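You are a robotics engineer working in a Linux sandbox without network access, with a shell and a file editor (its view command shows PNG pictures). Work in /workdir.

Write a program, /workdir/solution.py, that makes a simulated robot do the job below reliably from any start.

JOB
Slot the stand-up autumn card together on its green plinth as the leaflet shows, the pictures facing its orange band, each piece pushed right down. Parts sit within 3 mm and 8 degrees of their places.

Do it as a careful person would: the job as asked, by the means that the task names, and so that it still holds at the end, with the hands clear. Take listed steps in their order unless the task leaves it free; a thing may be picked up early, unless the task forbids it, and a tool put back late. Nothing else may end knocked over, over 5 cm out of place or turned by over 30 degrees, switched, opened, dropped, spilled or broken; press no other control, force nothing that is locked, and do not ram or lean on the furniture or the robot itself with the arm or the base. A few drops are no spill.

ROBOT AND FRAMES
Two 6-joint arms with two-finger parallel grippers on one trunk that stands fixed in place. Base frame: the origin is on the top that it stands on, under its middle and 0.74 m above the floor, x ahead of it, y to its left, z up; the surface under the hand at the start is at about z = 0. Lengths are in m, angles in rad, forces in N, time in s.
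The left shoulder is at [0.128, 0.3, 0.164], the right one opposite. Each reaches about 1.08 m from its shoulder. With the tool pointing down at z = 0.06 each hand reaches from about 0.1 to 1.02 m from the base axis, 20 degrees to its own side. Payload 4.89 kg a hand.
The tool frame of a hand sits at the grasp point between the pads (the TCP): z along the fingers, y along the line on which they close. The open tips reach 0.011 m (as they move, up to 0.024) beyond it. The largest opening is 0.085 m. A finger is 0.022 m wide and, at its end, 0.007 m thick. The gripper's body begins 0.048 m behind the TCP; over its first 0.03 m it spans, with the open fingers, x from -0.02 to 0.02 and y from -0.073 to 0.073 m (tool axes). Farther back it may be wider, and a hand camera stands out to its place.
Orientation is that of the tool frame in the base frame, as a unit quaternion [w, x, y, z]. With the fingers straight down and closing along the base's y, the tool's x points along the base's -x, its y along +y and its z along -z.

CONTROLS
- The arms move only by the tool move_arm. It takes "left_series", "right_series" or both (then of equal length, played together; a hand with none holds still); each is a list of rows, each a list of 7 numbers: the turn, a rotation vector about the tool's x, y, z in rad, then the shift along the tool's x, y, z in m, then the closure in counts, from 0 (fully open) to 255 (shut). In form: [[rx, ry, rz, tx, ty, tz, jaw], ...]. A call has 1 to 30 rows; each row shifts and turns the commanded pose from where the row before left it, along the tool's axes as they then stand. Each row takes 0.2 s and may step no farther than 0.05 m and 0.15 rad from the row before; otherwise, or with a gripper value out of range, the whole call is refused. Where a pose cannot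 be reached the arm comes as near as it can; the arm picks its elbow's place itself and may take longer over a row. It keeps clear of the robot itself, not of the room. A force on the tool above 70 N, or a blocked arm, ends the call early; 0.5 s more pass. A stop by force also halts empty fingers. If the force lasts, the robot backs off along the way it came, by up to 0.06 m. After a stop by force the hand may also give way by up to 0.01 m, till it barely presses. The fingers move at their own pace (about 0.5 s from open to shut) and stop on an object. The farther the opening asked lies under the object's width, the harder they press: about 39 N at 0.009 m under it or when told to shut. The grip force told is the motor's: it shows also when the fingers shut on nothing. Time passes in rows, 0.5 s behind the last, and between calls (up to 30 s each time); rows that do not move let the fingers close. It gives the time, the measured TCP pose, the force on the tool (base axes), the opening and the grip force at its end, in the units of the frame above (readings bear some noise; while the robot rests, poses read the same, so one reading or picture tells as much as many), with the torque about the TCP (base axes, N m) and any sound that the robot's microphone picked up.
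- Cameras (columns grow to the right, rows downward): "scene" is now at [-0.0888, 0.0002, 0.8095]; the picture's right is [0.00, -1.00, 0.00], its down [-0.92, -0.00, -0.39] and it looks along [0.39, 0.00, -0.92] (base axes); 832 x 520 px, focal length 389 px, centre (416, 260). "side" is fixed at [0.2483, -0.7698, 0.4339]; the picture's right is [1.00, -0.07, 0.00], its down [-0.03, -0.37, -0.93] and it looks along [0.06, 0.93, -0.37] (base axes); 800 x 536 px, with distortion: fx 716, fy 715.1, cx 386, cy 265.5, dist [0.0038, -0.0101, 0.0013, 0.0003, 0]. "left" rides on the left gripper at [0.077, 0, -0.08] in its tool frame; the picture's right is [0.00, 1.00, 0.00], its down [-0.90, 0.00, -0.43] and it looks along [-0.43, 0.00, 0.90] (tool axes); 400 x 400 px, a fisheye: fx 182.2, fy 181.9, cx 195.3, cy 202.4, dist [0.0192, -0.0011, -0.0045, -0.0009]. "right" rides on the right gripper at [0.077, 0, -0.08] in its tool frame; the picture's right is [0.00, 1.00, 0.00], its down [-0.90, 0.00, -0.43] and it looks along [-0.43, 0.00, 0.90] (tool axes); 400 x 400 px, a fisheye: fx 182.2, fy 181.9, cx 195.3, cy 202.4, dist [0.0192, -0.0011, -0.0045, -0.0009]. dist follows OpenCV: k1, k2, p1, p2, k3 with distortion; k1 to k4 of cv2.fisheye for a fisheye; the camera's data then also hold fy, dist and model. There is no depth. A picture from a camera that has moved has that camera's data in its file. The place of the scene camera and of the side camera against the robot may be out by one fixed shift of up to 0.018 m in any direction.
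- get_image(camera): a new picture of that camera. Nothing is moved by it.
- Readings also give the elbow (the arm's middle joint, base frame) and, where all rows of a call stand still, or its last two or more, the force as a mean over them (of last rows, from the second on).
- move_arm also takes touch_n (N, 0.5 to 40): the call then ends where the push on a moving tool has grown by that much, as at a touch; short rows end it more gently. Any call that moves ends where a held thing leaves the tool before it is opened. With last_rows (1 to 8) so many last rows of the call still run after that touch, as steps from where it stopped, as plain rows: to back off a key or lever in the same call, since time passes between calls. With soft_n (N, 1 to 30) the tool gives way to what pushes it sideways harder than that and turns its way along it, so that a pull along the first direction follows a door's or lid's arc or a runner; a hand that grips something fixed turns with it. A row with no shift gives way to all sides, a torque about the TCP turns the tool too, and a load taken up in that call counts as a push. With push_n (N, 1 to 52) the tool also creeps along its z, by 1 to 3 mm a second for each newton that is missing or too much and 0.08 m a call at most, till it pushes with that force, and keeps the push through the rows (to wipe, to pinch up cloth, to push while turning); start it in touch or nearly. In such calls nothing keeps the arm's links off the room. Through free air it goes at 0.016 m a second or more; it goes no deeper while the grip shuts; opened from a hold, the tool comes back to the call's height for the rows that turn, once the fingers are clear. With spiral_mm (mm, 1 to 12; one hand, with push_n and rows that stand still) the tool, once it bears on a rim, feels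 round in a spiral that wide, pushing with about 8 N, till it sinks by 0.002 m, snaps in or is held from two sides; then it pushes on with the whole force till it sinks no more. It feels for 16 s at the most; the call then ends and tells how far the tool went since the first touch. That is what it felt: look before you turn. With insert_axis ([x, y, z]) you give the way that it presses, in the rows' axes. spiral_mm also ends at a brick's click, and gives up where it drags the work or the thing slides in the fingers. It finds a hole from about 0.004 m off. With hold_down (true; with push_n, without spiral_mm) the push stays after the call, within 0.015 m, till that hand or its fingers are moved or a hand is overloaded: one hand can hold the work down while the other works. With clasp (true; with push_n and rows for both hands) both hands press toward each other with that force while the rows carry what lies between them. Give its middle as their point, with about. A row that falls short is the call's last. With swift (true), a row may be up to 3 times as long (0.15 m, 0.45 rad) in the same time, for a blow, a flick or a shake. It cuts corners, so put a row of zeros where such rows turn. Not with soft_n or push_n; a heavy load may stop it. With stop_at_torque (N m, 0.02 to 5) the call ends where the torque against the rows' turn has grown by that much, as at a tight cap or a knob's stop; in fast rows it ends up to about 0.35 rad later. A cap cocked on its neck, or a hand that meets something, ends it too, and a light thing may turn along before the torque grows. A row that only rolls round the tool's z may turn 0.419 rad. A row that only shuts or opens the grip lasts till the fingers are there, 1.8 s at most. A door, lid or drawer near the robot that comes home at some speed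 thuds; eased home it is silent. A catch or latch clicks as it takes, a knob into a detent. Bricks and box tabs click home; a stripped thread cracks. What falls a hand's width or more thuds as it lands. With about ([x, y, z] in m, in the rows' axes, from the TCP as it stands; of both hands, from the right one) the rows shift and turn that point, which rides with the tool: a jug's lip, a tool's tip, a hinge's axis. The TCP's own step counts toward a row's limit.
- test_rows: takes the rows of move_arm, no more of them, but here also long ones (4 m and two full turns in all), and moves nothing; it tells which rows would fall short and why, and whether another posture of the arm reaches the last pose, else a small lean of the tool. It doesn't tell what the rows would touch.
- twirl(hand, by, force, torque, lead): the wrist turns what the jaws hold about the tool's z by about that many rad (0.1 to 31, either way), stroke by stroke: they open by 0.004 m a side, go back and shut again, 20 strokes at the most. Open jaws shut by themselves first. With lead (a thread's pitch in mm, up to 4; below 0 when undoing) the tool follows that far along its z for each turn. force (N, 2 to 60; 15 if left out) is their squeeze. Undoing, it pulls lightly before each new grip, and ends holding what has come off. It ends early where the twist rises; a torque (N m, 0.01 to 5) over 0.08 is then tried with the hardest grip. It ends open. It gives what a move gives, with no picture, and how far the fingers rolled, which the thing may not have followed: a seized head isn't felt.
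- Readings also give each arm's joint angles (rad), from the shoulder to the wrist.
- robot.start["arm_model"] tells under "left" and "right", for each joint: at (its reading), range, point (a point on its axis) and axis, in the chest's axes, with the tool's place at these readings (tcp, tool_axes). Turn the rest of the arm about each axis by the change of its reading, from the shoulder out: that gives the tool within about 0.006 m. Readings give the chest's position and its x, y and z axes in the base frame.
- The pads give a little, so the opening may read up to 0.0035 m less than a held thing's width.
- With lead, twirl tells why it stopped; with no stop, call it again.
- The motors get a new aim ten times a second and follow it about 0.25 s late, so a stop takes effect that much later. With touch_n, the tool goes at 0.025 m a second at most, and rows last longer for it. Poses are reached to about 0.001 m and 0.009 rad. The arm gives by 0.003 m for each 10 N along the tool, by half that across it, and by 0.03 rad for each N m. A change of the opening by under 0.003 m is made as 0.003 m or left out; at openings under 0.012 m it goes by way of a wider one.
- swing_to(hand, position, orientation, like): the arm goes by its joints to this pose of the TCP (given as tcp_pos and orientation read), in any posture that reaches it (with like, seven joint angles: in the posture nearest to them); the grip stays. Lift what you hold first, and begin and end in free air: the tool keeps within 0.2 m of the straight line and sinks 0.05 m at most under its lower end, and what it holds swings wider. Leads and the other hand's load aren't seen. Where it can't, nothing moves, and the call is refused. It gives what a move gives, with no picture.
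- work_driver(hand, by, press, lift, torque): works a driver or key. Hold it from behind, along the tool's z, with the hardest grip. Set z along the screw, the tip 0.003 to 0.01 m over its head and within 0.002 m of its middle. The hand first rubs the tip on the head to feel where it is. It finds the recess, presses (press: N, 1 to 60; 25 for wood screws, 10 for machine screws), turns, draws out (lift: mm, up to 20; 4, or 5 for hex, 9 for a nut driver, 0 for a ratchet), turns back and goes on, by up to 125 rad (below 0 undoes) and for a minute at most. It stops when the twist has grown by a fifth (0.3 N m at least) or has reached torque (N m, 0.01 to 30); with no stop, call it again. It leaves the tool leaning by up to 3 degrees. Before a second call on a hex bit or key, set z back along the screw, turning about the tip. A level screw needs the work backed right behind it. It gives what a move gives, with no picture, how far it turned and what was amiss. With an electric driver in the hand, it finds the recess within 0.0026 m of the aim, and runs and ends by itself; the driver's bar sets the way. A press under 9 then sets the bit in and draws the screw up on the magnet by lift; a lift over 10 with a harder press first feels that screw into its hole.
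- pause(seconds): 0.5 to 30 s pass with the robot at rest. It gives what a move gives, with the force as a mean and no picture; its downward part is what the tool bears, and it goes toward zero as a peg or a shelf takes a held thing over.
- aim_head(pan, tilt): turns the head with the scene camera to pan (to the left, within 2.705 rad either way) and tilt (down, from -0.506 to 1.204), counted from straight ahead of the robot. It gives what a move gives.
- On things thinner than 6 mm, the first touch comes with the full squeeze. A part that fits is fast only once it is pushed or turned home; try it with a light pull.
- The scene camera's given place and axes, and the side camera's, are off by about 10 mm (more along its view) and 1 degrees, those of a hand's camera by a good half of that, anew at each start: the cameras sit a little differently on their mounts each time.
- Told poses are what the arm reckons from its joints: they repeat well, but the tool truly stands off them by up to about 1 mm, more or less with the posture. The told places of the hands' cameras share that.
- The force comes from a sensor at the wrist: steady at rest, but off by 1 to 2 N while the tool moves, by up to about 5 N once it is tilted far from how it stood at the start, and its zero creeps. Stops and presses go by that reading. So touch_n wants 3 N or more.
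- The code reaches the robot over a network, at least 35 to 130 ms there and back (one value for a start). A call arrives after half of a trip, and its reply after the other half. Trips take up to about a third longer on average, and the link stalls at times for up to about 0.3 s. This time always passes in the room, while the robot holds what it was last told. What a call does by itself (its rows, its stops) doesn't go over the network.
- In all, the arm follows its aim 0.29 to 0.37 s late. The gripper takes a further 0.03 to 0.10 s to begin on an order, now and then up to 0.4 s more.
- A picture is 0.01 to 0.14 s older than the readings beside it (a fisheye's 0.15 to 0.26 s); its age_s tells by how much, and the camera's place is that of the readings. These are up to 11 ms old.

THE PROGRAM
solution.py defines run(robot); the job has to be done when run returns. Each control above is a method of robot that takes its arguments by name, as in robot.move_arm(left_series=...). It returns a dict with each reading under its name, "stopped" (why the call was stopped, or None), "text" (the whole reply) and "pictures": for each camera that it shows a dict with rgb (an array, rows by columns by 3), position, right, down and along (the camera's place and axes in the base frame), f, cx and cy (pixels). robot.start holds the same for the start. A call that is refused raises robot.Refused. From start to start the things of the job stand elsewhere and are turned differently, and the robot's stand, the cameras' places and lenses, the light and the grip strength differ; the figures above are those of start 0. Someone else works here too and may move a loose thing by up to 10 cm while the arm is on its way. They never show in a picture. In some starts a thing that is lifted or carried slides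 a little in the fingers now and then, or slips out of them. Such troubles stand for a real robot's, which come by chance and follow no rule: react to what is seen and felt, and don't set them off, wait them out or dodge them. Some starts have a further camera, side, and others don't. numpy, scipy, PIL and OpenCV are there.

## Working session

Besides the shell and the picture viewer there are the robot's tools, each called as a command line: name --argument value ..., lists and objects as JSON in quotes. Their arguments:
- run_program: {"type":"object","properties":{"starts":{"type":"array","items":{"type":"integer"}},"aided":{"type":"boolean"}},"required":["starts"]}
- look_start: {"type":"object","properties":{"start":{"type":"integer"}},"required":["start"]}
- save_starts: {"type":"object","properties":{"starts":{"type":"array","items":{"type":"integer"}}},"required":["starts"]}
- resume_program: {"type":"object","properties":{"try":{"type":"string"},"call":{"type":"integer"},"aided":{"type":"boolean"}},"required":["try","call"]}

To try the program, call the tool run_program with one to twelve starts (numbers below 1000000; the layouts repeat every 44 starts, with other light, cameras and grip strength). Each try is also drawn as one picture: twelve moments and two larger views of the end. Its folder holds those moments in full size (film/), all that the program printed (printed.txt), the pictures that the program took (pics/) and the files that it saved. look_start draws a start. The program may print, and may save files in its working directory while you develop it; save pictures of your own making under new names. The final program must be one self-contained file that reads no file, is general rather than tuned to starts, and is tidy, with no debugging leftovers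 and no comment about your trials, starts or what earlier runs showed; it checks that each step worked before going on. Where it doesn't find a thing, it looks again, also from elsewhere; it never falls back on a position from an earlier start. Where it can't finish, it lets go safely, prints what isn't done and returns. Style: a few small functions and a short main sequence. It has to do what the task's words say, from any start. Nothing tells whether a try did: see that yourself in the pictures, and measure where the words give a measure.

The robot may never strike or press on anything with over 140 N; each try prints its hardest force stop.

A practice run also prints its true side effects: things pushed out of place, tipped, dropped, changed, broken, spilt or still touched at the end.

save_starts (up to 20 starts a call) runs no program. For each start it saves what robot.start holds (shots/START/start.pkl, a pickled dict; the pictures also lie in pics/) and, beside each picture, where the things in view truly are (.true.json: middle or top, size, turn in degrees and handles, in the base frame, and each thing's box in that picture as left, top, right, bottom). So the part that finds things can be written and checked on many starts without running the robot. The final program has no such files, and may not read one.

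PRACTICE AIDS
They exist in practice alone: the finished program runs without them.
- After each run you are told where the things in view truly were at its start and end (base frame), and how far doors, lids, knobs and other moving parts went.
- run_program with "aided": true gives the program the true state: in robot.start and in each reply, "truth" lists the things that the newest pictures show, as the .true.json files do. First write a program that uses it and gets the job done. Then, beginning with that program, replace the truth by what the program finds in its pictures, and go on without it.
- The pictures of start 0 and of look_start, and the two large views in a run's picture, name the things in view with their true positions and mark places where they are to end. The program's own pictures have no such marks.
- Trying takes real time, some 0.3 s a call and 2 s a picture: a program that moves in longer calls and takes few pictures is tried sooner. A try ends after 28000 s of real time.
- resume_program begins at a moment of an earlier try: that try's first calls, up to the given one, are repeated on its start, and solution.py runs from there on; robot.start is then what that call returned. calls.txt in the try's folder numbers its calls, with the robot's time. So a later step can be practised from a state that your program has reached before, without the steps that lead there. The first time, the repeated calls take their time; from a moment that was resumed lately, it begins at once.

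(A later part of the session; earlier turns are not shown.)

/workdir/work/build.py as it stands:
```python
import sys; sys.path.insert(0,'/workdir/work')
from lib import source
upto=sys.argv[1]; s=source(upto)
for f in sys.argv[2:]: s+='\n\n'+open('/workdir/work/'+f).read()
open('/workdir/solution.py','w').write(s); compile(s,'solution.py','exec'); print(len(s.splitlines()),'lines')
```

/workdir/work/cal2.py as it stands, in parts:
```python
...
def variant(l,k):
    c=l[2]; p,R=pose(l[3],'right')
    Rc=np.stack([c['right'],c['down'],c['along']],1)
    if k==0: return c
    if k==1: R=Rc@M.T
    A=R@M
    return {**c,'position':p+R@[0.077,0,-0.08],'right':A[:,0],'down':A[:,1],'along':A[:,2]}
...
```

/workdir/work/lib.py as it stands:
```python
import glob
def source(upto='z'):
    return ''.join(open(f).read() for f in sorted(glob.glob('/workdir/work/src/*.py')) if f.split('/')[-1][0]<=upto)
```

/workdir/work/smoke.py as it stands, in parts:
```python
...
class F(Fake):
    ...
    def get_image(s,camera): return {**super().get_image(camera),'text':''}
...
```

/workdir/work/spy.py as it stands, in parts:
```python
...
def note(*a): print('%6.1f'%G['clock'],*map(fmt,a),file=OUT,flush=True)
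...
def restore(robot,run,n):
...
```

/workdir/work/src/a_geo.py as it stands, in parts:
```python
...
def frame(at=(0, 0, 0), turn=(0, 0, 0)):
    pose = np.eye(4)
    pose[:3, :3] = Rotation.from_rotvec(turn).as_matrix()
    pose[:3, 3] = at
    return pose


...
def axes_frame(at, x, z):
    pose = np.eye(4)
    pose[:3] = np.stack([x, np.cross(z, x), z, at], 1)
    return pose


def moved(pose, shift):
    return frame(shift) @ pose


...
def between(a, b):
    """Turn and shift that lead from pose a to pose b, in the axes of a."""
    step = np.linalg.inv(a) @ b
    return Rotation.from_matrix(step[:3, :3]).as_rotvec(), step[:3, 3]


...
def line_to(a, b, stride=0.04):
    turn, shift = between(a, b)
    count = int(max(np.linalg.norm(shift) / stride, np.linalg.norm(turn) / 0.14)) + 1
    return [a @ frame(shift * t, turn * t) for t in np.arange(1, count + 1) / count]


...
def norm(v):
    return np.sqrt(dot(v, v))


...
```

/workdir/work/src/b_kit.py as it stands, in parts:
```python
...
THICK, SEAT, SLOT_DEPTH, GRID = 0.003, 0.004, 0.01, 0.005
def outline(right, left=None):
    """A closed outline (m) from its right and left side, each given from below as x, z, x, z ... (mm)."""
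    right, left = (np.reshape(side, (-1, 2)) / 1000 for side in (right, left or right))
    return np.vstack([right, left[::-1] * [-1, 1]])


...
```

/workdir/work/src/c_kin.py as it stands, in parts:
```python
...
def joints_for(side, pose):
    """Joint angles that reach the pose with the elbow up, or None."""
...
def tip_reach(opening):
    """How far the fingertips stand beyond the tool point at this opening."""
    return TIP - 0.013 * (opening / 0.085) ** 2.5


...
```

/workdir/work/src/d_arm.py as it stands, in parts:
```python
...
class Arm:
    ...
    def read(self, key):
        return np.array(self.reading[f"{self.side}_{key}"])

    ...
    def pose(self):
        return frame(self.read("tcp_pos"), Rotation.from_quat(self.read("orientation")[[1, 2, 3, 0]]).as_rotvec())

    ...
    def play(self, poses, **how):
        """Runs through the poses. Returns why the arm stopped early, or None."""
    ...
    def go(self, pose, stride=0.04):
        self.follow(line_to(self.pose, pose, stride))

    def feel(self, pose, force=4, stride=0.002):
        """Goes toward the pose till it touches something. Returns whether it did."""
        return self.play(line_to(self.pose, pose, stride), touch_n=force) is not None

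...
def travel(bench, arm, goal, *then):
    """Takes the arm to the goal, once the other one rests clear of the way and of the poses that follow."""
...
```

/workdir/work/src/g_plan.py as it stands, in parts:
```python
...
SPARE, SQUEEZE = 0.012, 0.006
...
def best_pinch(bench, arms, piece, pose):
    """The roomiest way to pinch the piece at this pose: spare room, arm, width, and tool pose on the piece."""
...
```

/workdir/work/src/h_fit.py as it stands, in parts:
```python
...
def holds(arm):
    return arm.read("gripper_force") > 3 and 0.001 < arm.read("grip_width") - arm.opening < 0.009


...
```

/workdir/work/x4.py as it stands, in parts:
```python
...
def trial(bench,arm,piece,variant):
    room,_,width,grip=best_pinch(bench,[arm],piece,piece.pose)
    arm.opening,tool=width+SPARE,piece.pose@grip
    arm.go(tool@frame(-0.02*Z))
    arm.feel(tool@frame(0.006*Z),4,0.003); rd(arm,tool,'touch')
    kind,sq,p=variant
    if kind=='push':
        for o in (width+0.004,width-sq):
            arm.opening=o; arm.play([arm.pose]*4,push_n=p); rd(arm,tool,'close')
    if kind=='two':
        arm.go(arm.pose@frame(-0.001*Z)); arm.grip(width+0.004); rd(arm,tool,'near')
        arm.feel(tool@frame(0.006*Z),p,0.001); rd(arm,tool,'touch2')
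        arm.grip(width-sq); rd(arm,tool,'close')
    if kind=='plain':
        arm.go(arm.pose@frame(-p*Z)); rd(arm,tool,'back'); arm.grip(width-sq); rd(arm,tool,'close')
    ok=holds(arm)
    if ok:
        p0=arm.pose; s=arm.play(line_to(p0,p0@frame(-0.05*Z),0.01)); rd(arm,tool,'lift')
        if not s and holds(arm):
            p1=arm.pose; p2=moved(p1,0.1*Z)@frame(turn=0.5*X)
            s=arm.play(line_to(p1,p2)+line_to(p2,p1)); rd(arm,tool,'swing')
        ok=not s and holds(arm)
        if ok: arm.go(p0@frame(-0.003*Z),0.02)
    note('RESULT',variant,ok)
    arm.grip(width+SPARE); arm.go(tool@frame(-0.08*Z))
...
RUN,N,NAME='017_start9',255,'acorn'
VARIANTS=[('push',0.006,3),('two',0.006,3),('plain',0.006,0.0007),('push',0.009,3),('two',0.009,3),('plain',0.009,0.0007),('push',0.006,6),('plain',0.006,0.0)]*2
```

resume_program --try "017_start9" --call 255 --aided true

```text
start 9: the program ran to its end; ended at 620 s after 122 calls; force stops 0; side effects: none; picture: runs/019_start9/film.png
truly, at the start (base frame, m): green slotted plinth middle [0.235, -0.032, 0.007], turned 164.0 degrees; yellow birch leaf cut-out middle [0.346, -0.232, 0.046], turned -82.0 degrees; red maple leaf cut-out middle [0.246, 0.244, 0.044], turned -111.0 degrees; green beech leaf cut-out middle [0.356, -0.307, 0.047], turned -82.0 degrees; acorn cut-out middle [0.207, -0.251, 0.029], turned -82.0 degrees; acorn cut-out middle [0.287, -0.317, 0.029], turned -82.0 degrees; pumpkin cut-out middle [0.278, 0.328, 0.031], turned -111.0 degrees; toadstool cut-out middle [0.277, -0.242, 0.031], turned -82.0 degrees; woodgrain backdrop middle [0.43, 0.221, 0.053], turned -111.0 degrees; tree panel middle [0.396, 0.294, 0.063], turned -111.0 degrees; tree panel middle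 [0.359, 0.2, 0.063], turned -111.0 degrees; greeting banner middle [0.318, 0.264, 0.02], turned -111.0 degrees; leaflet middle [0.613, -0.137, 0.133], turned -89.0 degrees; blue birch mask middle [0.446, -0.418, 0.016], turned -65.0 degrees; small slotted holder middle [0.281, -0.278, 0.008], turned -82.0 degrees; blue large acorn mask middle [0.388, -0.438, 0.016], turned -105.0 degrees
truly, at the end (base frame, m): green slotted plinth middle [0.235, -0.032, 0.007], turned 164.0 degrees; yellow birch leaf cut-out middle [0.346, -0.232, 0.046], turned -82.0 degrees; red maple leaf cut-out middle [0.246, 0.244, 0.044], turned -111.0 degrees; green beech leaf cut-out middle [0.356, -0.308, 0.047], turned -82.0 degrees; acorn cut-out middle [0.207, -0.251, 0.029], turned -82.0 degrees; acorn cut-out middle [0.388, -0.102, 0.002], turned 95.0 degrees; pumpkin cut-out middle [0.278, 0.328, 0.031], turned -111.0 degrees; toadstool cut-out middle [0.277, -0.242, 0.031], turned -82.0 degrees; woodgrain backdrop middle [0.43, 0.221, 0.053], turned -111.0 degrees; tree panel middle [0.396, 0.294, 0.063], turned -111.0 degrees; tree panel middle [0.359, 0.2, 0.063], turned -111.0 degrees; greeting banner middle [0.318, 0.264, 0.02], turned -111.0 degrees; small slotted holder middle [0.281, -0.278, 0.008], turned -82.0 degrees; leaflet middle [0.613, -0.137, 0.133], turned -89.0 degrees; blue birch mask middle [0.446, -0.418, 0.016], turned -65.0 degrees; blue large acorn mask middle [0.388, -0.438, 0.016], turned -105.0 degrees
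```

```bash
cd /workdir; cat runs/019_start9/notes.txt | cut -c1-130 | grep -v OFF
```

```text
 450.9   truth [0.368, -0.131, 0.002] 27.00 90
 450.9 [[ 0.9 -0.  -0.5  0.4]
 [ 0.5  0.   0.9 -0.2]
 [ 0.  -1.   0.   0. ]
 [ 0.   0.   0.   1. ]]
 457.0   truth [0.368, -0.131, 0.002] 27.00 90
 460.8     touch z 0.9 w 40.0 g 0.0 [-0.9 -0.4  0.8] stopped in row 9 (right hand): the force on the tool changed by as much as wa
 462.5     close z -0.1 w 32.0 g 0.2 [-1.2 -0.7  2.6] None
 464.2     close z -0.4 w 28.0 g 11.7 [-0.7 -0.6  3. ] None
 466.2     lift z -49.6 w 28.0 g 11.8 [-0.1 -0.6 -1.3] None
 468.6     swing z -49.2 w 28.0 g 11.9 [ 0.  -0.2 -0.8] None
 469.9 RESULT ('push', 0.006, 3) True
 472.4   truth [0.368, -0.13, 0.002] 27.00 90
 476.2     touch z 0.8 w 40.3 g 0.1 [-0.3 -0.6 -0.1] stopped in row 9 (right hand): the force on the tool changed by as much as wa
 478.6     near z -0.1 w 32.3 g 0.0 [-0.3  0.1 -1. ] None
 479.8     touch2 z -0.1 w 32.3 g 0.0 [-0.1 -0.5 -0.5] stopped in row 3 (right hand): the force on the tool changed by as much as 
 481.2     close z -0.5 w 28.0 g 11.3 [ 0.  -0.3 -0.7] None
 483.1     lift z -49.9 w 28.0 g 11.8 [-0.5 -0.1 -0.9] None
 485.5     swing z -50.1 w 28.0 g 12.3 [ 0.1 -0.6 -0.2] None
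 486.8 RESULT ('two', 0.006, 3) True
 489.3   truth [0.368, -0.129, 0.002] 27.00 90
 493.1     touch z 0.8 w 40.3 g 0.0 [-0.7 -0.8  0.1] stopped in row 9 (right hand): the force on the tool changed by as much as wa
 494.0     back z -0.0 w 40.3 g 0.0 [-0.6  0.2 -0.8] None
 495.3     close z -0.4 w 28.0 g 11.7 [-0.2 -0.9  2.4] None
 496.5 STOP 287 stopped in row 3 (right hand): the held thing left the tool; the commanded pose is now the measured one
 496.5     lift z -22.1 w 21.6 g 0.1 [-0.2 -0.3 -1.4] stopped in row 3 (right hand): the held thing left the tool; the commanded p
 496.5 RESULT ('plain', 0.006, 0.0007) False
 499.1   truth [0.371, -0.127, 0.002] 29.00 90
 502.7     touch z 0.8 w 40.3 g 0.5 [-0.2  0.   0.6] stopped in row 9 (right hand): the force on the tool changed by as much as wa
 504.5     close z -0.3 w 31.2 g 0.7 [-0.5 -0.3  2.4] None
 506.2     close z -0.6 w 28.0 g 16.1 [-0.6 -0.4  2.3] None
 508.2 STOP 295 stopped in row 6 (right hand): the held thing left the tool; the commanded pose is now the measured one
 508.2     lift z -49.3 w 19.2 g 0.0 [ 0.2  0.  -1.9] stopped in row 6 (right hand): the held thing left the tool; the commanded p
 508.2 RESULT ('push', 0.009, 3) False
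 510.5   truth [0.367, -0.135, 0.002] 37.00 90
 514.3     touch z 0.7 w 40.3 g 0.0 [-0.1 -0.3  0.5] stopped in row 9 (right hand): the force on the tool changed by as much as wa
 516.6     near z -0.2 w 32.3 g 0.1 [ 0.1  0.  -0.9] None
 517.9     touch2 z -0.1 w 32.3 g 0.1 [0.1 0.1 0.1] stopped in row 3 (right hand): the force on the tool changed by as much as was
 519.2     close z -0.5 w 28.0 g 20.2 [-0.2 -0.1 -0.7] None
 521.0 STOP 305 stopped in row 6 (right hand): the held thing left the tool; the commanded pose is now the measured one
 521.0     lift z -49.8 w 17.3 g 0.0 [-0.1 -0.6 -1.2] stopped in row 6 (right hand): the held thing left the tool; the commanded p
 521.0 RESULT ('two', 0.009, 3) False
 523.3   truth [0.374, -0.13, 0.002] 52.00 90
 527.0     touch z 0.7 w 40.0 g 0.1 [-0.5 -0.8  0.1] stopped in row 9 (right hand): the force on the tool changed by as much as wa
 528.0     back z -0.1 w 40.3 g 0.1 [ 0.  -0.6 -0.6] None
 530.0     close z -3.2 w 23.7 g 7.3 [-1.6 -1.6  6. ] None
 531.2 STOP 313 stopped in row 4 (right hand): the held thing left the tool; the commanded pose is now the measured one
 531.2     lift z -24.7 w 19.2 g 0.0 [-0.3 -0.3 -1.9] stopped in row 4 (right hand): the held thing left the tool; the commanded p
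 531.2 RESULT ('plain', 0.009, 0.0007) False
 533.8   truth [0.376, -0.127, 0.002] 52.00 90
 537.5     touch z 0.9 w 40.0 g 0.0 [ 0.5 -0.3 -0.1] stopped in row 9 (right hand): the force on the tool changed by as much as wa
 539.2     close z 0.1 w 32.0 g 0.0 [-0.9 -0.3  5.4] None
 541.0     close z -0.3 w 28.0 g 11.9 [-2.2 -1.2  7.9] None
 542.9     lift z -47.3 w 28.0 g 11.8 [-0.3 -0.5 -1.4] None
 545.3     swing z -48.1 w 28.0 g 12.3 [-0.6 -0.4 -0.6] None
 546.6 RESULT ('push', 0.006, 6) True
 549.1   truth [0.376, -0.125, 0.002] 52.00 90
 552.9     touch z 0.6 w 40.3 g 0.0 [-0.5 -0.8  0.4] stopped in row 9 (right hand): the force on the tool changed by as much as wa
 552.9     back z 0.6 w 40.3 g 0.0 [-0.5 -0.8  0.4] stopped in row 9 (right hand): the force on the tool changed by as much as was
 554.2     close z -0.3 w 28.0 g 11.9 [-0.7 -0.7  2.5] None
 555.5 STOP 330 stopped in row 4 (right hand): the held thing left the tool; the commanded pose is now the measured one
 555.5     lift z -27.9 w 21.6 g 0.0 [-0.5 -0.2 -1.3] stopped in row 4 (right hand): the held thing left the tool; the commanded p
 555.5 RESULT ('plain', 0.006, 0.0) False
 558.0   truth [0.377, -0.124, 0.002] 57.00 90
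 561.9     touch z 0.9 w 40.3 g 0.1 [ 0.1 -0.3 -0.2] stopped in row 10 (right hand): the force on the tool changed by as much as w
 563.6     close z -0.1 w 32.8 g 1.0 [-1.  -0.6  2.4] None
 565.4     close z -0.5 w 28.0 g 10.6 [-0.8 -0.1  3.9] None
 566.5 STOP 338 stopped in row 3 (right hand): the held thing left the tool; the commanded pose is now the measured one
 566.5     lift z -19.5 w 22.1 g 0.0 [-0.1 -0.2 -1.5] stopped in row 3 (right hand): the held thing left the tool; the commanded p
 566.5 RESULT ('push', 0.006, 3) False
 569.0   truth [0.378, -0.121, 0.002] 59.00 90
 572.8     touch z 1.0 w 40.0 g 0.1 [-0.2 -0.4  0.1] stopped in row 9 (right hand): the force on the tool changed by as much as wa
 575.1     near z -0.3 w 32.0 g 0.0 [-0.1 -0.6 -0.8] None
 576.4     touch2 z -0.2 w 32.0 g 0.1 [-0.2 -0.8 -0.6] stopped in row 3 (right hand): the force on the tool changed by as much as 
 577.7     close z -2.9 w 25.6 g 6.4 [-1.3 -2.2  6.6] None
 578.8 STOP 348 stopped in row 3 (right hand): the held thing left the tool; the commanded pose is now the measured one
 578.8     lift z -25.5 w 22.1 g 0.1 [ 0.1 -0.6 -1.9] stopped in row 3 (right hand): the held thing left the tool; the commanded p
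 578.8 RESULT ('two', 0.006, 3) False
 581.3   truth [0.379, -0.119, 0.002] 60.00 90
 585.0     touch z 0.7 w 40.0 g 0.0 [ 1.  -0.4 -0.1] stopped in row 9 (right hand): the force on the tool changed by as much as wa
 586.0     back z -0.2 w 40.0 g 0.1 [ 0.2  0.2 -1. ] None
 587.5     close z -2.9 w 25.3 g 6.1 [-1.7 -1.3  6.6] None
 588.6 STOP 356 stopped in row 3 (right hand): the held thing left the tool; the commanded pose is now the measured one
 588.6     lift z -22.9 w 22.1 g 0.0 [-0.9 -0.5 -0.9] stopped in row 3 (right hand): the held thing left the tool; the commanded p
 588.6 RESULT ('plain', 0.006, 0.0007) False
 591.1   truth [0.38, -0.117, 0.002] 60.00 90
 595.0     touch z 0.7 w 40.0 g 0.1 [ 0.3 -0.6  0.3] stopped in row 9 (right hand): the force on the tool changed by as much as wa
 596.7     close z -0.0 w 32.3 g 0.5 [-0.6 -0.6  2.2] None
 598.5     close z -0.4 w 28.0 g 19.1 [-1.4 -0.8  4.9] None
 600.2     lift z -49.0 w 28.0 g 19.5 [ 0.1 -0.6 -1.5] None
 602.8 STOP 365 stopped in row 8 (right hand): the held thing left the tool; the commanded pose is now the measured one
 602.8     swing z -49.0 w 17.3 g 0.1 [ 0.1  0.  -1. ] stopped in row 8 (right hand): the held thing left the tool; the commanded 
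 602.8 RESULT ('push', 0.009, 3) False
 605.1   truth [0.386, -0.109, 0.002] 77.00 90
 609.1     touch z 0.8 w 40.3 g 0.4 [ 0.4 -0.6  0.2] stopped in row 9 (right hand): the force on the tool changed by as much as wa
 611.4     near z -0.2 w 32.3 g 0.0 [ 0.5 -0.6 -0.9] None
 612.7     touch2 z -0.1 w 32.3 g 0.5 [ 0.1 -1.  -0.4] stopped in row 3 (right hand): the force on the tool changed by as much as 
 614.7     close z -0.5 w 28.0 g 19.0 [ 0.  -1.1 -0.6] None
 616.6     lift z -50.0 w 28.0 g 19.4 [-0.4 -0.5 -1.1] None
 619.0     swing z -50.0 w 28.0 g 19.4 [ 0.1  0.5 -0.6] None
 620.4 STOP 377 stopped in row 3 (right hand): the held thing left the tool; the commanded pose is now the measured one
 620.4 Traceback (most recent call last):
  File "solution.py", line 1771, in run
    trial(bench,arm,piece,v)
    ~~~~~^^^^^^^^^^^^^^^^^^^
  File "solution.py", line 1758, in trial
    if ok: arm.go(p0@frame(-0.003*Z),0.02)
           ~~~~~~^^^^^^^^^^^^^^^^^^^^^^^^^
  File "solution.py", line 340, in go
    self.follow(line_to(self.pose, pose, stride))
    ~~~~~~~~~~~^^^^^^^^^^^^^^^^^^^^^^^^^^^^^^^^^^
  File "solution.py", line 337, in follow
    raise Trouble(f"the {self.side} arm did not arrive: {stopped or 'out of reach'}")
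<run_path>.Trouble: the right arm did not arrive: stopped in row 3 (right hand): the held thing left the tool; the commanded pose 
```

```bash
cd /workdir/work; python - <<'E'
s=open('x4.py').read()
s=s.replace("    arm.opening,tool=width+SPARE,piece.pose@grip\n    arm.go(tool@frame(-0.02*Z))","    grip=moved(grip,variant[3]*Z); arm.opening,tool=width+SPARE,piece.pose@grip\n    arm.go(tool@frame(-0.02*Z))")
s=s.replace("kind,sq,p=variant","kind,sq,p,_=variant")
s=s.replace("if ok: arm.go(p0@frame(-0.003*Z),0.02)","if ok: arm.robot.get_image(camera=arm.side); ok=not arm.play(line_to(arm.pose,p0@frame(-0.003*Z),0.02))")
s=s.replace("p1=arm.pose; p2=moved(p1,0.1*Z)@frame(turn=0.5*X)\n            s=arm.play(line_to(p1,p2)+line_to(p2,p1))","p1=arm.pose; p2=moved(p1,0.1*Z)@frame(turn=0.5*X)\n            s=arm.play((line_to(p1,p2)+line_to(p2,p1))*3+[p1]*30)")
s=s[:s.index("VARIANTS=[(")]+"VARIANTS=[('push',0.002,3,0),('push',0.0035,3,0),('push',0.002,3,0.008),('push',0.0035,3,0.008),('push',0.006,3,0.008)]*4\n"
open('x4.py','w').write(s)
E
python build.py z spy.py x4.py
```

```text
1774 lines
```

resume_program --try "017_start9" --call 255 --aided true

```text
start 9: the program ran to its end; ended at 703 s after 170 calls; force stops 0; side effects: none; picture: runs/020_start9/film.png
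truly, at the start (base frame, m): green slotted plinth middle [0.235, -0.032, 0.007], turned 164.0 degrees; yellow birch leaf cut-out middle [0.346, -0.232, 0.046], turned -82.0 degrees; red maple leaf cut-out middle [0.246, 0.244, 0.044], turned -111.0 degrees; green beech leaf cut-out middle [0.356, -0.307, 0.047], turned -82.0 degrees; acorn cut-out middle [0.207, -0.251, 0.029], turned -82.0 degrees; acorn cut-out middle [0.287, -0.317, 0.029], turned -82.0 degrees; pumpkin cut-out middle [0.278, 0.328, 0.031], turned -111.0 degrees; toadstool cut-out middle [0.277, -0.242, 0.031], turned -82.0 degrees; woodgrain backdrop middle [0.43, 0.221, 0.053], turned -111.0 degrees; tree panel middle [0.396, 0.294, 0.063], turned -111.0 degrees; tree panel middle [0.359, 0.2, 0.063], turned -111.0 degrees; greeting banner middle [0.318, 0.264, 0.02], turned -111.0 degrees; leaflet middle [0.613, -0.137, 0.133], turned -89.0 degrees; blue birch mask middle [0.446, -0.418, 0.016], turned -65.0 degrees; small slotted holder middle [0.281, -0.278, 0.008], turned -82.0 degrees; blue large acorn mask middle [0.388, -0.438, 0.016], turned -105.0 degrees
truly, at the end (base frame, m): green slotted plinth middle [0.235, -0.032, 0.007], turned 164.0 degrees; yellow birch leaf cut-out middle [0.346, -0.232, 0.046], turned -82.0 degrees; red maple leaf cut-out middle [0.246, 0.244, 0.044], turned -111.0 degrees; green beech leaf cut-out middle [0.356, -0.308, 0.047], turned -82.0 degrees; acorn cut-out middle [0.207, -0.251, 0.029], turned -82.0 degrees; acorn cut-out middle [0.399, -0.104, 0.002], turned 54.0 degrees; pumpkin cut-out middle [0.278, 0.328, 0.031], turned -111.0 degrees; toadstool cut-out middle [0.277, -0.242, 0.031], turned -82.0 degrees; woodgrain backdrop middle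 [0.43, 0.221, 0.053], turned -111.0 degrees; tree panel middle [0.396, 0.294, 0.063], turned -111.0 degrees; tree panel middle [0.359, 0.2, 0.063], turned -111.0 degrees; greeting banner middle [0.318, 0.264, 0.02], turned -111.0 degrees; leaflet middle [0.613, -0.137, 0.133], turned -89.0 degrees; small slotted holder middle [0.281, -0.278, 0.008], turned -82.0 degrees; blue birch mask middle [0.446, -0.418, 0.016], turned -65.0 degrees; blue large acorn mask middle [0.388, -0.438, 0.016], turned -105.0 degrees
```

```bash
cd /workdir; cat runs/020_start9/notes.txt | cut -c1-100 | grep -v "OFF\|touch\|STOP\|w 3[12]"
```

```text
 451.0   truth [0.368, -0.131, 0.002] 27.00 90
 451.0 [[ 0.9 -0.  -0.5  0.4]
 [ 0.5  0.   0.9 -0.2]
 [ 0.  -1.   0.   0. ]
 [ 0.   0.   0.   1. ]]
 456.8   truth [0.368, -0.131, 0.002] 27.00 90
 463.9     close z -0.4 w 28.0 g 3.3 [-0.7 -0.6  1.9] None
 465.1     lift z -26.6 w 25.9 g 0.0 [-0.1 -0.9 -1.3] stopped in row 3 (right hand): the held thing 
 465.1 RESULT ('push', 0.002, 3, 0) False
 467.6   truth [0.368, -0.131, 0.002] 26.00 90
 474.8     close z -0.4 w 28.0 g 8.4 [-0.3 -0.3  2.7] None
 476.8     lift z -49.0 w 28.0 g 8.1 [-0.3 -0.8 -1. ] None
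 482.5     swing z -49.0 w 23.2 g 0.0 [-0.2  0.1 -0.5] stopped in row 27 (right hand): the held thin
 482.5 RESULT ('push', 0.0035, 3, 0) False
 484.8   truth [0.372, -0.128, 0.002] 30.00 90
 492.0     close z -0.5 w 28.0 g 4.6 [-0.5 -0.7  3.6] None
 493.2     lift z -23.8 w 25.3 g 0.0 [-0.4 -0.5 -1. ] stopped in row 4 (right hand): the held thing 
 493.2 RESULT ('push', 0.002, 3, 0.008) False
 495.8   truth [0.373, -0.127, 0.002] 30.00 90
 503.0     close z -0.4 w 28.0 g 8.0 [1.8 0.4 2.4] None
 505.0     lift z -48.7 w 28.0 g 8.1 [-0.1 -0.5 -1.3] None
 517.3     swing z -49.4 w 28.0 g 7.8 [-0.2 -0.4 -1.4] None
 518.7 RESULT ('push', 0.0035, 3, 0.008) True
 521.2   truth [0.374, -0.127, 0.002] 30.00 90
 528.4     close z -0.4 w 28.0 g 12.1 [-0.6 -0.8  2.7] None
 529.5     lift z -17.4 w 21.6 g 0.1 [-0.4 -0.6 -0.7] stopped in row 3 (right hand): the held thing 
 529.5 RESULT ('push', 0.006, 3, 0.008) False
 532.0   truth [0.377, -0.125, 0.002] 32.00 90
 539.4     close z -0.2 w 28.0 g 4.0 [-0.2 -0.5  2.7] None
 540.5     lift z -22.3 w 25.9 g 0.0 [-0.3 -0.5 -1.1] stopped in row 3 (right hand): the held thing 
 540.5 RESULT ('push', 0.002, 3, 0) False
 543.0   truth [0.378, -0.124, 0.002] 32.00 90
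 550.4     close z -0.5 w 28.0 g 6.8 [-0.9 -0.3  3.1] None
 551.5     lift z -27.1 w 24.0 g 0.3 [-0.1 -0.3 -0.9] stopped in row 3 (right hand): the held thing 
 551.5 RESULT ('push', 0.0035, 3, 0) False
 554.0   truth [0.38, -0.123, 0.002] 33.00 90
 561.2     close z -0.3 w 28.0 g 4.6 [-0.8 -0.5  3.5] None
 562.4     lift z -26.2 w 25.6 g 0.0 [-0.6 -0.4 -0.9] stopped in row 3 (right hand): the held thing 
 562.4 RESULT ('push', 0.002, 3, 0.008) False
 564.9   truth [0.38, -0.123, 0.002] 33.00 90
 572.1     close z -0.4 w 28.0 g 6.8 [-0.6 -0.5  2. ] None
 573.3     lift z -24.0 w 24.3 g 0.1 [ 0.  -0.4 -1.2] stopped in row 4 (right hand): the held thing 
 573.3 RESULT ('push', 0.0035, 3, 0.008) False
 575.8   truth [0.382, -0.122, 0.002] 34.00 90
 583.1     close z -0.3 w 28.0 g 11.8 [-0.6 -0.4  2.6] None
 584.1     lift z -19.1 w 21.6 g 0.1 [ 0.2 -0.3 -1.6] stopped in row 3 (right hand): the held thing 
 584.1 RESULT ('push', 0.006, 3, 0.008) False
 586.6   truth [0.384, -0.12, 0.002] 36.00 90
 593.8     close z -0.5 w 28.0 g 4.7 [-0.1 -0.7  2.7] None
 595.0     lift z -23.9 w 25.6 g 0.0 [-0.1 -0.1 -1.4] stopped in row 4 (right hand): the held thing 
 595.0 RESULT ('push', 0.002, 3, 0) False
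 597.5   truth [0.385, -0.119, 0.002] 36.00 90
 603.0     close z -0.0 w 30.4 g 0.4 [-0.4 -0.4  3. ] None
 604.7     close z -0.2 w 28.0 g 5.8 [ 0.2 -0.5  2.2] None
 606.0     lift z -24.5 w 24.8 g 0.1 [-0.4 -0.3 -1.3] stopped in row 4 (right hand): the held thing 
 606.0 RESULT ('push', 0.0035, 3, 0) False
 608.5   truth [0.387, -0.118, 0.002] 37.00 90
 615.6     close z -0.3 w 28.0 g 3.8 [-0.8 -0.9  4.7] None
 617.5     lift z -48.5 w 25.9 g 0.0 [-0.5 -0.4 -1. ] stopped in row 6 (right hand): the held thing 
 617.5 RESULT ('push', 0.002, 3, 0.008) False
 619.8   truth [0.388, -0.117, 0.002] 42.00 90
 627.0     close z -0.4 w 28.0 g 6.1 [-1.7 -0.6  2.8] None
 628.2     lift z -26.3 w 24.3 g 0.0 [-0.6 -0.4 -1.4] stopped in row 3 (right hand): the held thing 
 628.2 RESULT ('push', 0.0035, 3, 0.008) False
 630.8   truth [0.389, -0.116, 0.002] 42.00 90
 636.3     close z -0.2 w 30.7 g 0.4 [-1.  -1.   2.3] None
 638.0     close z -0.4 w 28.0 g 12.0 [-1.3 -0.8  4.9] None
 640.0     lift z -49.2 w 28.0 g 11.6 [-0.8 -0.5 -1.9] None
 645.7     swing z -48.9 w 21.1 g 0.0 [-0.8  0.   0.1] stopped in row 27 (right hand): the held thin
 645.7 RESULT ('push', 0.006, 3, 0.008) False
 648.0   truth [0.394, -0.112, 0.002] 49.00 90
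 655.3     close z -0.4 w 28.0 g 3.6 [-0.7 -0.8  2.1] None
 656.4     lift z -27.0 w 25.6 g 0.2 [-0.4 -0.8 -1.2] stopped in row 3 (right hand): the held thing 
 656.4 RESULT ('push', 0.002, 3, 0) False
 658.9   truth [0.394, -0.111, 0.002] 49.00 90
 666.1     close z -0.3 w 28.0 g 7.9 [-0.4 -0.5  3. ] None
 667.2     lift z -19.4 w 23.2 g 0.1 [-0.9 -0.9 -1.3] stopped in row 3 (right hand): the held thing 
 667.2 RESULT ('push', 0.0035, 3, 0) False
 669.8   truth [0.395, -0.11, 0.002] 50.00 90
 677.0     close z -0.4 w 28.0 g 4.5 [-0.4  0.   2.8] None
 678.2     lift z -24.6 w 25.3 g 0.1 [-0.5 -0.3 -1.6] stopped in row 4 (right hand): the held thing 
 678.2 RESULT ('push', 0.002, 3, 0.008) False
 680.7   truth [0.396, -0.109, 0.002] 50.00 90
 686.2     close z -0.2 w 30.7 g 0.7 [-1.2 -0.4  2.3] None
 688.1     close z -0.4 w 28.0 g 6.8 [-0.9 -0.6  3.4] None
 689.3     lift z -29.2 w 24.0 g 0.1 [ 0.2 -0.4 -0.7] stopped in row 4 (right hand): the held thing 
 689.3 RESULT ('push', 0.0035, 3, 0.008) False
 691.9   truth [0.397, -0.106, 0.002] 51.00 90
 699.1     close z -0.3 w 28.0 g 11.4 [-1.3 -0.4  2.5] None
 700.1     lift z -20.2 w 21.6 g 0.0 [-0.1 -0.5 -0.9] stopped in row 3 (right hand): the held thing 
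 700.1 RESULT ('push', 0.006, 3, 0.008) False
```

```bash
cd /workdir/work; cat > x5.py <<'E'
def truth_of(arm,piece):
    r=arm.robot.r.get_image(camera=arm.side)
    return min([t for t in r['truth'] if piece.name in t['name']],key=lambda t:norm(np.array(t['centre'])-arm.pose[:3,3]))
def truth_pose(arm,piece,side):
    t=truth_of(arm,piece)
    c=np.insert((piece.outline.min(0)+piece.outline.max(0))/2,1,0)
    note('  truth',t['centre'],t['yaw'],t['tilt'])
    return frame(np.array([*t['centre'][:2],0.0015]),np.radians(t['yaw'])*Z)@frame(turn=side*np.pi/2*X)@frame(-c)
def rd(arm,tool,tag): note('   ',tag,'z %.1f w %.1f g %.1f'%(between(tool,arm.pose)[1][2]*1e3,arm.read('grip_width')*1e3,arm.read('gripper_force')),arm.read('contact_force'),(arm.reading['stopped'] or '')[:18])
def trial(bench,arm,piece,variant):
    at,across,width,sq,steps=variant
    grips=[axes_frame(at,np.cross(f*across,Y),Y)@frame((THICK/2-tip_reach(width))*Z) for f in (1,-1)]
    grip=min(grips,key=lambda g:abs(joints_for(arm.side,piece.pose@g)[5]))
    arm.opening,tool=width+SPARE,piece.pose@grip
    arm.go(tool@frame(-0.08*Z)); arm.go(tool@frame(-0.02*Z))
    arm.feel(tool@frame(0.006*Z),4,0.003)
    for o in (width+0.004,width-sq):
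        arm.opening=o; arm.play([arm.pose]*4,push_n=3)
    rd(arm,tool,'close')
    ok=holds(arm)
    if ok:
        p0=arm.pose; s=None
        for h in steps:
            if not s:
                s=arm.play(line_to(arm.pose,p0@frame(-h*Z),0.005)); rd(arm,tool,'lift')
                if len(steps)>1: t=truth_of(arm,piece); note('      ',t['centre'],t['yaw'],t['tilt'],t['foot_top_z'])
        if not s and holds(arm):
            p1=arm.pose; p2=moved(p1,0.1*Z)@frame(turn=0.5*X)
            s=arm.play((line_to(p1,p2)+line_to(p2,p1))*3+[p1]*30); rd(arm,tool,'swing')
        ok=not s and holds(arm)
        if ok: t=truth_of(arm,piece); note('      ',t['centre'],t['yaw'],t['tilt'],t['foot_top_z']); ok=not arm.play(line_to(arm.pose,p0@frame(-0.003*Z),0.02))
    note('RESULT',variant[0],variant[2:4],ok)
    arm.grip(width+SPARE); arm.go(tool@frame(-0.08*Z))
def run(robot):
    try:
        robot,bench,arm=restore(robot,RUN,N)
        piece=[p for p in bench.pieces if p.name==NAME and p.board is None][-1]
        piece.place=truth_pose(arm,piece,-1); piece.board=bench.table
        room,arm,width,grip=best_pinch(bench,[arm],piece,piece.pose)
        arm.opening=width+SPARE
        travel(bench,arm,piece.pose@grip@frame(-0.08*Z))
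        for v in VARIANTS:
            piece.place=truth_pose(arm,piece,-1)
            trial(bench,arm,piece,v)
    except Exception: note(traceback.format_exc())
RUN,N,NAME='017_start9',255,'acorn'
ST=(0.004,0.008,0.013,0.02,0.05)
VARIANTS=[((0,0,0.006),X,0.028,0.006,ST),((0,0,0.024),X,0.028,0.006,ST),((0,0,0.036),X,0.026,0.006,ST),((0,0,0.024),Z,0.048,0.006,ST)]*2+[((0,0,0.024),X,0.028,0.006,(0.05,)),((0,0,0.024),Z,0.048,0.006,(0.05,))]*3
E
python build.py z spy.py x5.py
```

```text
1776 lines
```

resume_program --try "017_start9" --call 255 --aided true

```text
start 9: the program ran to its end; ended at 756 s after 209 calls; force stops 0; side effects: none; picture: runs/021_start9/film.png
truly, at the start (base frame, m): green slotted plinth middle [0.235, -0.032, 0.007], turned 164.0 degrees; yellow birch leaf cut-out middle [0.346, -0.232, 0.046], turned -82.0 degrees; red maple leaf cut-out middle [0.246, 0.244, 0.044], turned -111.0 degrees; green beech leaf cut-out middle [0.356, -0.307, 0.047], turned -82.0 degrees; acorn cut-out middle [0.207, -0.251, 0.029], turned -82.0 degrees; acorn cut-out middle [0.287, -0.317, 0.029], turned -82.0 degrees; pumpkin cut-out middle [0.278, 0.328, 0.031], turned -111.0 degrees; toadstool cut-out middle [0.277, -0.242, 0.031], turned -82.0 degrees; woodgrain backdrop middle [0.43, 0.221, 0.053], turned -111.0 degrees; tree panel middle [0.396, 0.294, 0.063], turned -111.0 degrees; tree panel middle [0.359, 0.2, 0.063], turned -111.0 degrees; greeting banner middle [0.318, 0.264, 0.02], turned -111.0 degrees; leaflet middle [0.613, -0.137, 0.133], turned -89.0 degrees; blue birch mask middle [0.446, -0.418, 0.016], turned -65.0 degrees; small slotted holder middle [0.281, -0.278, 0.008], turned -82.0 degrees; blue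 large acorn mask middle [0.388, -0.438, 0.016], turned -105.0 degrees
truly, at the end (base frame, m): green slotted plinth middle [0.26, -0.049, 0.007], turned 165.0 degrees; yellow birch leaf cut-out middle [0.346, -0.232, 0.046], turned -82.0 degrees; red maple leaf cut-out middle [0.246, 0.244, 0.044], turned -111.0 degrees; green beech leaf cut-out middle [0.356, -0.308, 0.047], turned -82.0 degrees; acorn cut-out middle [0.207, -0.251, 0.029], turned -82.0 degrees; acorn cut-out middle [0.368, -0.134, 0.002], turned 55.0 degrees; pumpkin cut-out middle [0.278, 0.328, 0.031], turned -111.0 degrees; toadstool cut-out middle [0.277, -0.242, 0.031], turned -82.0 degrees; woodgrain backdrop middle [0.43, 0.221, 0.053], turned -111.0 degrees; tree panel middle [0.396, 0.294, 0.063], turned -111.0 degrees; tree panel middle [0.359, 0.2, 0.063], turned -111.0 degrees; greeting banner middle [0.318, 0.264, 0.02], turned -111.0 degrees; small slotted holder middle [0.281, -0.278, 0.008], turned -82.0 degrees; leaflet middle [0.613, -0.137, 0.133], turned -89.0 degrees; blue birch mask middle [0.446, -0.418, 0.016], turned -65.0 degrees; blue large acorn mask middle [0.388, -0.438, 0.016], turned -105.0 degrees
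```

```bash
cd /workdir; cat runs/021_start9/notes.txt | cut -c8-100 | grep -v "OFF\|touch\|STOP"
```

```text
  truth [0.368, -0.131, 0.002] 27.00 90
  truth [0.368, -0.131, 0.002] 27.00 90
    close z -0.6 w 28.0 g 11.8 [-0.8 -1.   2.7] 
    lift z -2.8 w 28.0 g 11.7 [-0.5 -0.7 -1.2] 
       [0.368, -0.13, 0.004] 27.00 90 [0.003, 0.006]
    lift z -8.9 w 28.0 g 11.5 [-0.7  0.1 -1.2] 
       [0.368, -0.13, 0.01] 27.00 90 [0.008, 0.012]
    lift z -13.4 w 28.0 g 11.6 [-0.4  0.1 -1.3] 
       [0.368, -0.131, 0.015] 27.00 90 [0.013, 0.016]
    lift z -20.5 w 28.0 g 12.2 [-0.1 -0.3 -1.2] 
       [0.369, -0.13, 0.022] 27.00 90 [0.02, 0.023]
    lift z -50.6 w 28.0 g 11.7 [-0.4  0.3 -1.3] 
       [0.368, -0.13, 0.052] 27.00 90 [0.05, 0.054]
    swing z -50.8 w 21.1 g 0.1 [-0.4 -0.4 -0.1] stopped in row 27 
RESULT (0, 0, 0.006) (0.028, 0.006) False
  truth [0.37, -0.129, 0.002] 36.00 90
    close z -0.4 w 28.0 g 12.3 [ 0.  -0.5  2.9] 
    lift z -3.6 w 28.0 g 11.6 [-0.3 -0.1 -0.4] 
       [0.37, -0.129, 0.005] 36.00 90 [0.003, 0.006]
    lift z -7.4 w 28.0 g 11.7 [-0.4  0.3 -1.4] 
       [0.37, -0.129, 0.009] 36.00 90 [0.007, 0.01]
    lift z -14.0 w 28.0 g 12.3 [-1.  -0.8 -1.1] 
       [0.37, -0.129, 0.015] 36.00 90 [0.014, 0.017]
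    lift z -20.3 w 28.0 g 12.1 [-0.3  0.3 -0.8] 
       [0.37, -0.129, 0.022] 36.00 90 [0.02, 0.023]
    lift z -50.2 w 28.0 g 12.1 [ 0.3 -0.6 -1.2] 
       [0.37, -0.129, 0.051] 36.00 90 [0.05, 0.053]
    swing z -50.4 w 21.1 g 0.1 [-0.1 -0.4  0.2] stopped in row 27 
RESULT (0, 0, 0.024) (0.028, 0.006) False
  truth [0.375, -0.126, 0.002] 44.00 90
    close z -0.4 w 25.6 g 10.0 [-0.9 -0.6  2.5] 
    lift z -3.5 w 25.6 g 10.0 [-0.3 -0.7 -1.2] 
       [0.375, -0.126, 0.005] 44.00 90 [0.003, 0.006]
    lift z -8.3 w 25.6 g 9.4 [ 0.2 -0.3 -1.3] 
       [0.375, -0.126, 0.009] 44.00 90 [0.008, 0.011]
    lift z -13.2 w 25.6 g 10.4 [ 0.1 -0.2 -1.3] 
       [0.375, -0.126, 0.014] 44.00 90 [0.013, 0.016]
    lift z -20.3 w 25.6 g 9.2 [-0.1 -0.8 -2. ] 
       [0.375, -0.126, 0.021] 44.00 90 [0.02, 0.023]
    lift z -50.4 w 25.6 g 9.5 [-0.3 -0.6 -1.1] 
       [0.375, -0.126, 0.051] 44.00 90 [0.05, 0.053]
    swing z -51.0 w 25.6 g 9.0 [-0.8 -0.2 -0.3] 
       [0.375, -0.126, 0.052] 44.00 90 [0.05, 0.054]
RESULT (0, 0, 0.036) (0.026, 0.006) True
  truth [0.374, -0.125, 0.002] 44.00 90
    close z -0.6 w 47.7 g 10.0 [ 0.  -0.3  3.1] 
    lift z -3.6 w 47.7 g 10.1 [-0.2 -0.4 -0.8] 
       [0.373, -0.125, 0.005] 44.00 90 [0.003, 0.006]
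    lift z -8.6 w 47.7 g 10.3 [ 0.4  0.7 -1.7] 
       [0.373, -0.125, 0.01] 44.00 90 [0.008, 0.012]
    lift z -13.0 w 47.7 g 10.0 [-0.1  0.1 -1.1] 
       [0.374, -0.125, 0.014] 44.00 90 [0.013, 0.016]
    lift z -21.0 w 47.7 g 9.7 [-0.4 -0.5 -1.7] 
       [0.374, -0.125, 0.022] 44.00 90 [0.021, 0.024]
    lift z -50.4 w 47.7 g 10.2 [-0.5 -0.3 -0.9] 
       [0.373, -0.125, 0.052] 44.00 90 [0.05, 0.053]
    swing z -50.6 w 47.7 g 10.3 [ 0.1 -0.2 -0.9] 
       [0.373, -0.125, 0.052] 44.00 90 [0.05, 0.053]
RESULT (0, 0, 0.024) (0.048, 0.006) True
  truth [0.374, -0.125, 0.002] 44.00 90
    close z -0.6 w 28.0 g 12.1 [-1.4 -1.   2.7] 
    lift z -3.5 w 28.0 g 11.8 [-0.4 -0.1 -1.2] 
       [0.374, -0.124, 0.005] 44.00 90 [0.003, 0.007]
    lift z -8.3 w 28.0 g 11.7 [-0.7  0.  -1.5] 
       [0.374, -0.125, 0.01] 44.00 90 [0.008, 0.011]
    lift z -13.3 w 28.0 g 11.6 [ 0.2 -0.5 -1.8] 
       [0.374, -0.125, 0.015] 44.00 90 [0.013, 0.016]
    lift z -21.1 w 28.0 g 11.8 [-0.2 -0.9 -1.1] 
       [0.374, -0.124, 0.022] 44.00 90 [0.021, 0.024]
    lift z -50.6 w 28.0 g 11.5 [-0.1 -0.4 -1.4] 
       [0.374, -0.124, 0.052] 44.00 90 [0.05, 0.053]
    swing z -50.7 w 21.6 g 0.1 [-0.5 -0.3 -0.1] stopped in row 27 
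RESULT (0, 0, 0.006) (0.028, 0.006) False
  truth [0.363, -0.118, 0.002] 60.00 90
    close z -0.4 w 28.0 g 11.4 [-2.  -1.3  5.1] 
    lift z -2.4 w 28.0 g 11.2 [-0.4 -0.2 -1.2] 
       [0.364, -0.117, 0.004] 60.00 90 [0.002, 0.005]
    lift z -8.2 w 28.0 g 10.8 [-0.3 -0.2 -1.4] 
       [0.363, -0.118, 0.01] 60.00 90 [0.008, 0.011]
    lift z -14.1 w 28.0 g 11.0 [-0.2  0.  -1.4] 
       [0.364, -0.117, 0.015] 60.00 90 [0.014, 0.017]
    lift z -20.0 w 28.0 g 10.7 [-0.5 -0.5 -1.5] 
       [0.364, -0.118, 0.021] 60.00 90 [0.02, 0.023]
    lift z -50.3 w 28.0 g 10.3 [ 0.1 -0.5 -2. ] 
       [0.363, -0.118, 0.052] 60.00 90 [0.05, 0.053]
    swing z -50.5 w 22.1 g 0.2 [-0.1 -0.3 -0.6] stopped in row 27 
RESULT (0, 0, 0.024) (0.028, 0.006) False
  truth [0.347, -0.129, 0.002] 59.00 90
    close z -0.7 w 25.3 g 9.8 [ 1.3 -0.6  4.2] 
    lift z -2.7 w 25.3 g 9.5 [-0.7 -0.6 -1.2] 
       [0.346, -0.129, 0.004] 52.00 90 [0.003, 0.006]
    lift z -8.7 w 25.3 g 10.0 [-0.5 -0.7 -1.1] 
       [0.347, -0.129, 0.009] 53.00 87 [0.007, 0.012]
    lift z -14.3 w 25.3 g 9.6 [-0.7 -0.3 -1.8] 
       [0.347, -0.13, 0.015] 53.00 88 [0.012, 0.018]
    lift z -20.7 w 25.3 g 9.5 [-0.6 -0.6 -0.9] 
       [0.347, -0.129, 0.021] 53.00 87 [0.019, 0.024]
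    lift z -50.4 w 25.3 g 9.6 [-0.2 -0.2 -1.7] 
       [0.346, -0.129, 0.051] 53.00 87 [0.048, 0.054]
    swing z -50.8 w 25.3 g 9.4 [-0.3 -0.1 -0.9] 
       [0.347, -0.129, 0.051] 53.00 87 [0.049, 0.054]
RESULT (0, 0, 0.036) (0.026, 0.006) True
  truth [0.346, -0.129, 0.002] 53.00 90
    close z -15.0 w 42.9 g 1.0 [-1.9 -1.3  4.9] 
RESULT (0, 0, 0.024) (0.048, 0.006) False
  truth [0.346, -0.129, 0.002] 53.00 90
    close z -0.3 w 28.0 g 10.9 [-1.1 -0.2  3.1] 
    lift z -11.1 w 21.6 g 0.1 [-0.1 -0.8 -1.2] stopped in row 3 (
RESULT (0, 0, 0.024) (0.028, 0.006) False
  truth [0.348, -0.127, 0.002] 55.00 90
    close z -14.8 w 42.9 g 1.6 [-1.9 -1.4  4.8] 
RESULT (0, 0, 0.024) (0.048, 0.006) False
  truth [0.354, -0.131, 0.002] 54.00 90
    close z -0.3 w 28.0 g 10.7 [-0.2 -0.6  2.8] 
    lift z -13.5 w 22.1 g 0.1 [-0.6  0.  -1.2] stopped in row 3 (
RESULT (0, 0, 0.024) (0.028, 0.006) False
  truth [0.356, -0.128, 0.002] 56.00 90
    close z -14.7 w 43.2 g 1.1 [-0.8  1.3  2. ] 
RESULT (0, 0, 0.024) (0.048, 0.006) False
  truth [0.361, -0.131, 0.002] 55.00 90
    close z -0.7 w 28.0 g 11.8 [-0.7 -0.9  5.4] 
    lift z -48.4 w 28.0 g 11.4 [ 0.4 -0.7 -1.1] 
    swing z -48.4 w 28.0 g 11.4 [0.4 0.  0.2] 
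       [0.361, -0.131, 0.049] 55.00 95 [0.045, 0.052]
RESULT (0, 0, 0.024) (0.028, 0.006) True
  truth [0.362, -0.131, 0.002] 55.00 90
    close z -15.0 w 42.9 g 2.1 [-1.5  1.6  3.1] 
RESULT (0, 0, 0.024) (0.048, 0.006) False
```

```bash
cd /workdir; for d in runs/01[2-6]_*; do echo -n "$d: "; python - $d <<'E'
import sys,re
try: L=open(sys.argv[1]+'/notes.txt').read().splitlines()
except Exception: print(); sys.exit()
h=[]
for l in L:
    m=re.search(r'HELD (\w+) d=\[(.*?)\]',l)
    if m:
        v=[float(x) for x in m.group(2).split()]
        h.append('%s%.0f'%(m.group(1)[:2],v[2]))
print(' '.join(h[:24]),'| left',sum('left the tool' in l and 'STOP' in l for l in L),'| moved',sum('MOVED' in l for l in L))
E
done
```

```text
runs/012_start32: 
runs/012_start37: 
runs/013_start15: ac-0 ac-0 pu-4 pu-4 pu-4 pu-4 pu-4 pu-4 pu-4 pu-4 pu-4 | left 0 | moved 0
runs/013_start3: ac0 ac-0 pu-0 to-0 bi0 ma0 be-0 ba1 tr0 tr-6 tr-6 tr-7 tr-7 tr-7 tr-7 tr-7 tr-6 | left 0 | moved 0
runs/014_start3: ba0 ba-0 ba-0 ba0 ba0 ba0 ba1 | left 0 | moved 4
runs/015_start0: ac1 ac-0 pu-0 to-0 bi-5 bi-0 ma0 be-0 ba-1 tr-4 tr-40 tr0 tr-0 ba0 | left 1 | moved 1
runs/015_start10: ac-1 ac0 pu1 to-1 bi-6 bi0 ma1 be0 ba-39 ba-7 ba-0 tr0 tr0 ba0 | left 0 | moved 0
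runs/015_start11: ac-0 ac0 pu0 pu-0 pu0 pu0 | left 0 | moved 0
runs/015_start13: ac-0 ac-0 ac-0 ac0 ac-0 ac-0 ac0 ac0 ac-0 ac-0 ac0 pu-0 to-0 to-0 to0 to-0 | left 0 | moved 3
runs/015_start16: ac-0 ac0 pu-163 | left 1 | moved 0
runs/015_start21: ac-0 ac0 pu0 to0 bi0 ma0 be-4 be-0 ba1 tr-125 | left 1 | moved 0
runs/015_start24: ac-0 ac-1 pu0 to0 bi-0 ma-0 be0 ba0 tr0 tr-0 ba-0 | left 0 | moved 0
runs/015_start3: ac0 ac-0 pu1 to0 bi0 ma1 be-0 ba-1 tr-0 tr1 ba0 | left 0 | moved 0
runs/015_start4: ac-0 ac0 pu0 to-1 bi-39 bi-0 ma1 be-1 ba-0 tr-0 tr0 ba-64 | left 2 | moved 0
runs/015_start5: ac-1 ac-40 ac-0 pu-4 pu1 to-0 bi-0 ma-3 ma0 be-1 ba-39 ba-0 tr-0 tr0 ba-0 | left 2 | moved 0
runs/015_start7: ac0 ac0 pu-0 to-3 to0 bi-0 ma-0 be-166 | left 1 | moved 0
runs/015_start8: ac1 ac-1 pu-40 pu0 to-0 bi-0 ma-0 be-0 ba-6 ba-0 tr0 tr-4 tr-4 tr-4 tr-4 tr-4 tr-9 tr0 tr-6 tr-6 tr-6 tr-6 tr-6 tr-5 | left 1 | moved 1
runs/016_start12: ac0 to0 bi0 ba0 ba2 ba2 ba3 | left 0 | moved 1
runs/016_start14: ac-0 to0 bi0 ma1 be-1 ba0 ba-0 ba-0 ba1 tr0 | left 0 | moved 1
runs/016_start17: ac0 pu-0 to0 be-0 ba-0 tr-4 ba0 | left 0 | moved 0
runs/016_start18: ac-0 bi0 be-0 ba-0 tr-0 | left 1 | moved 2
runs/016_start19: ac0 ac0 pu-0 bi-0 be0 ba-0 | left 0 | moved 0
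runs/016_start20: pu-0 to-0 bi-1 ma0 ba0 tr-0 tr0 | left 0 | moved 0
runs/016_start22: ac-0 ac0 ac0 ac-1 pu0 to0 bi-0 ma-1 ba-7 ba-0 | left 1 | moved 1
runs/016_start23: ac-0 | left 0 | moved 0
runs/016_start25: ac-0 pu0 to-1 bi0 ma0 be-1 ba-0 tr0 | left 0 | moved 0
runs/016_start9: ac0 ba-0 | left 1 | moved 5
```

```bash
cd /workdir/work; python - <<'E'
s=open('x5.py').read()
a=s.index("        if not s and holds(arm):\n            p1=arm.pose"); b=s.index("        ok=not s and holds(arm)")
s=s[:a]+'''        p1=arm.pose; up=moved(p1,0.05*Z); tu=p1@frame(turn=0.5*X); sd=moved(p1,0.05*X)
        for tag,poses in (('zeros',[p1]*20),('side',line_to(p1,sd)+line_to(sd,p1)),('turn',line_to(p1,tu)+line_to(tu,p1)),('up',line_to(p1,up)),('down',line_to(up,p1)),('updown0',line_to(p1,up)+line_to(up,p1)+[p1]*10)):
            if not s and holds(arm): s=arm.play(poses); rd(arm,tool,tag)
'''+s[b:]
s=s.replace("if len(steps)>1:","if 0:").replace("s=arm.play(line_to(arm.pose,p0@frame(-h*Z),0.005)); rd(arm,tool,'lift')","s=arm.play(line_to(arm.pose,p0@frame(-h*Z),0.005)); s and rd(arm,tool,'lift')")
s=s[:s.index("VARIANTS=[(")]+"VARIANTS=[((0,0,0.006),X,0.028,0.006,(0.004,0.03))]*6+[((0,0,0.031),X,0.026,0.006,(0.03,))]*6\n"
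open('x5.py','w').write(s)
E
python build.py z spy.py x5.py
```

```text
1776 lines
```

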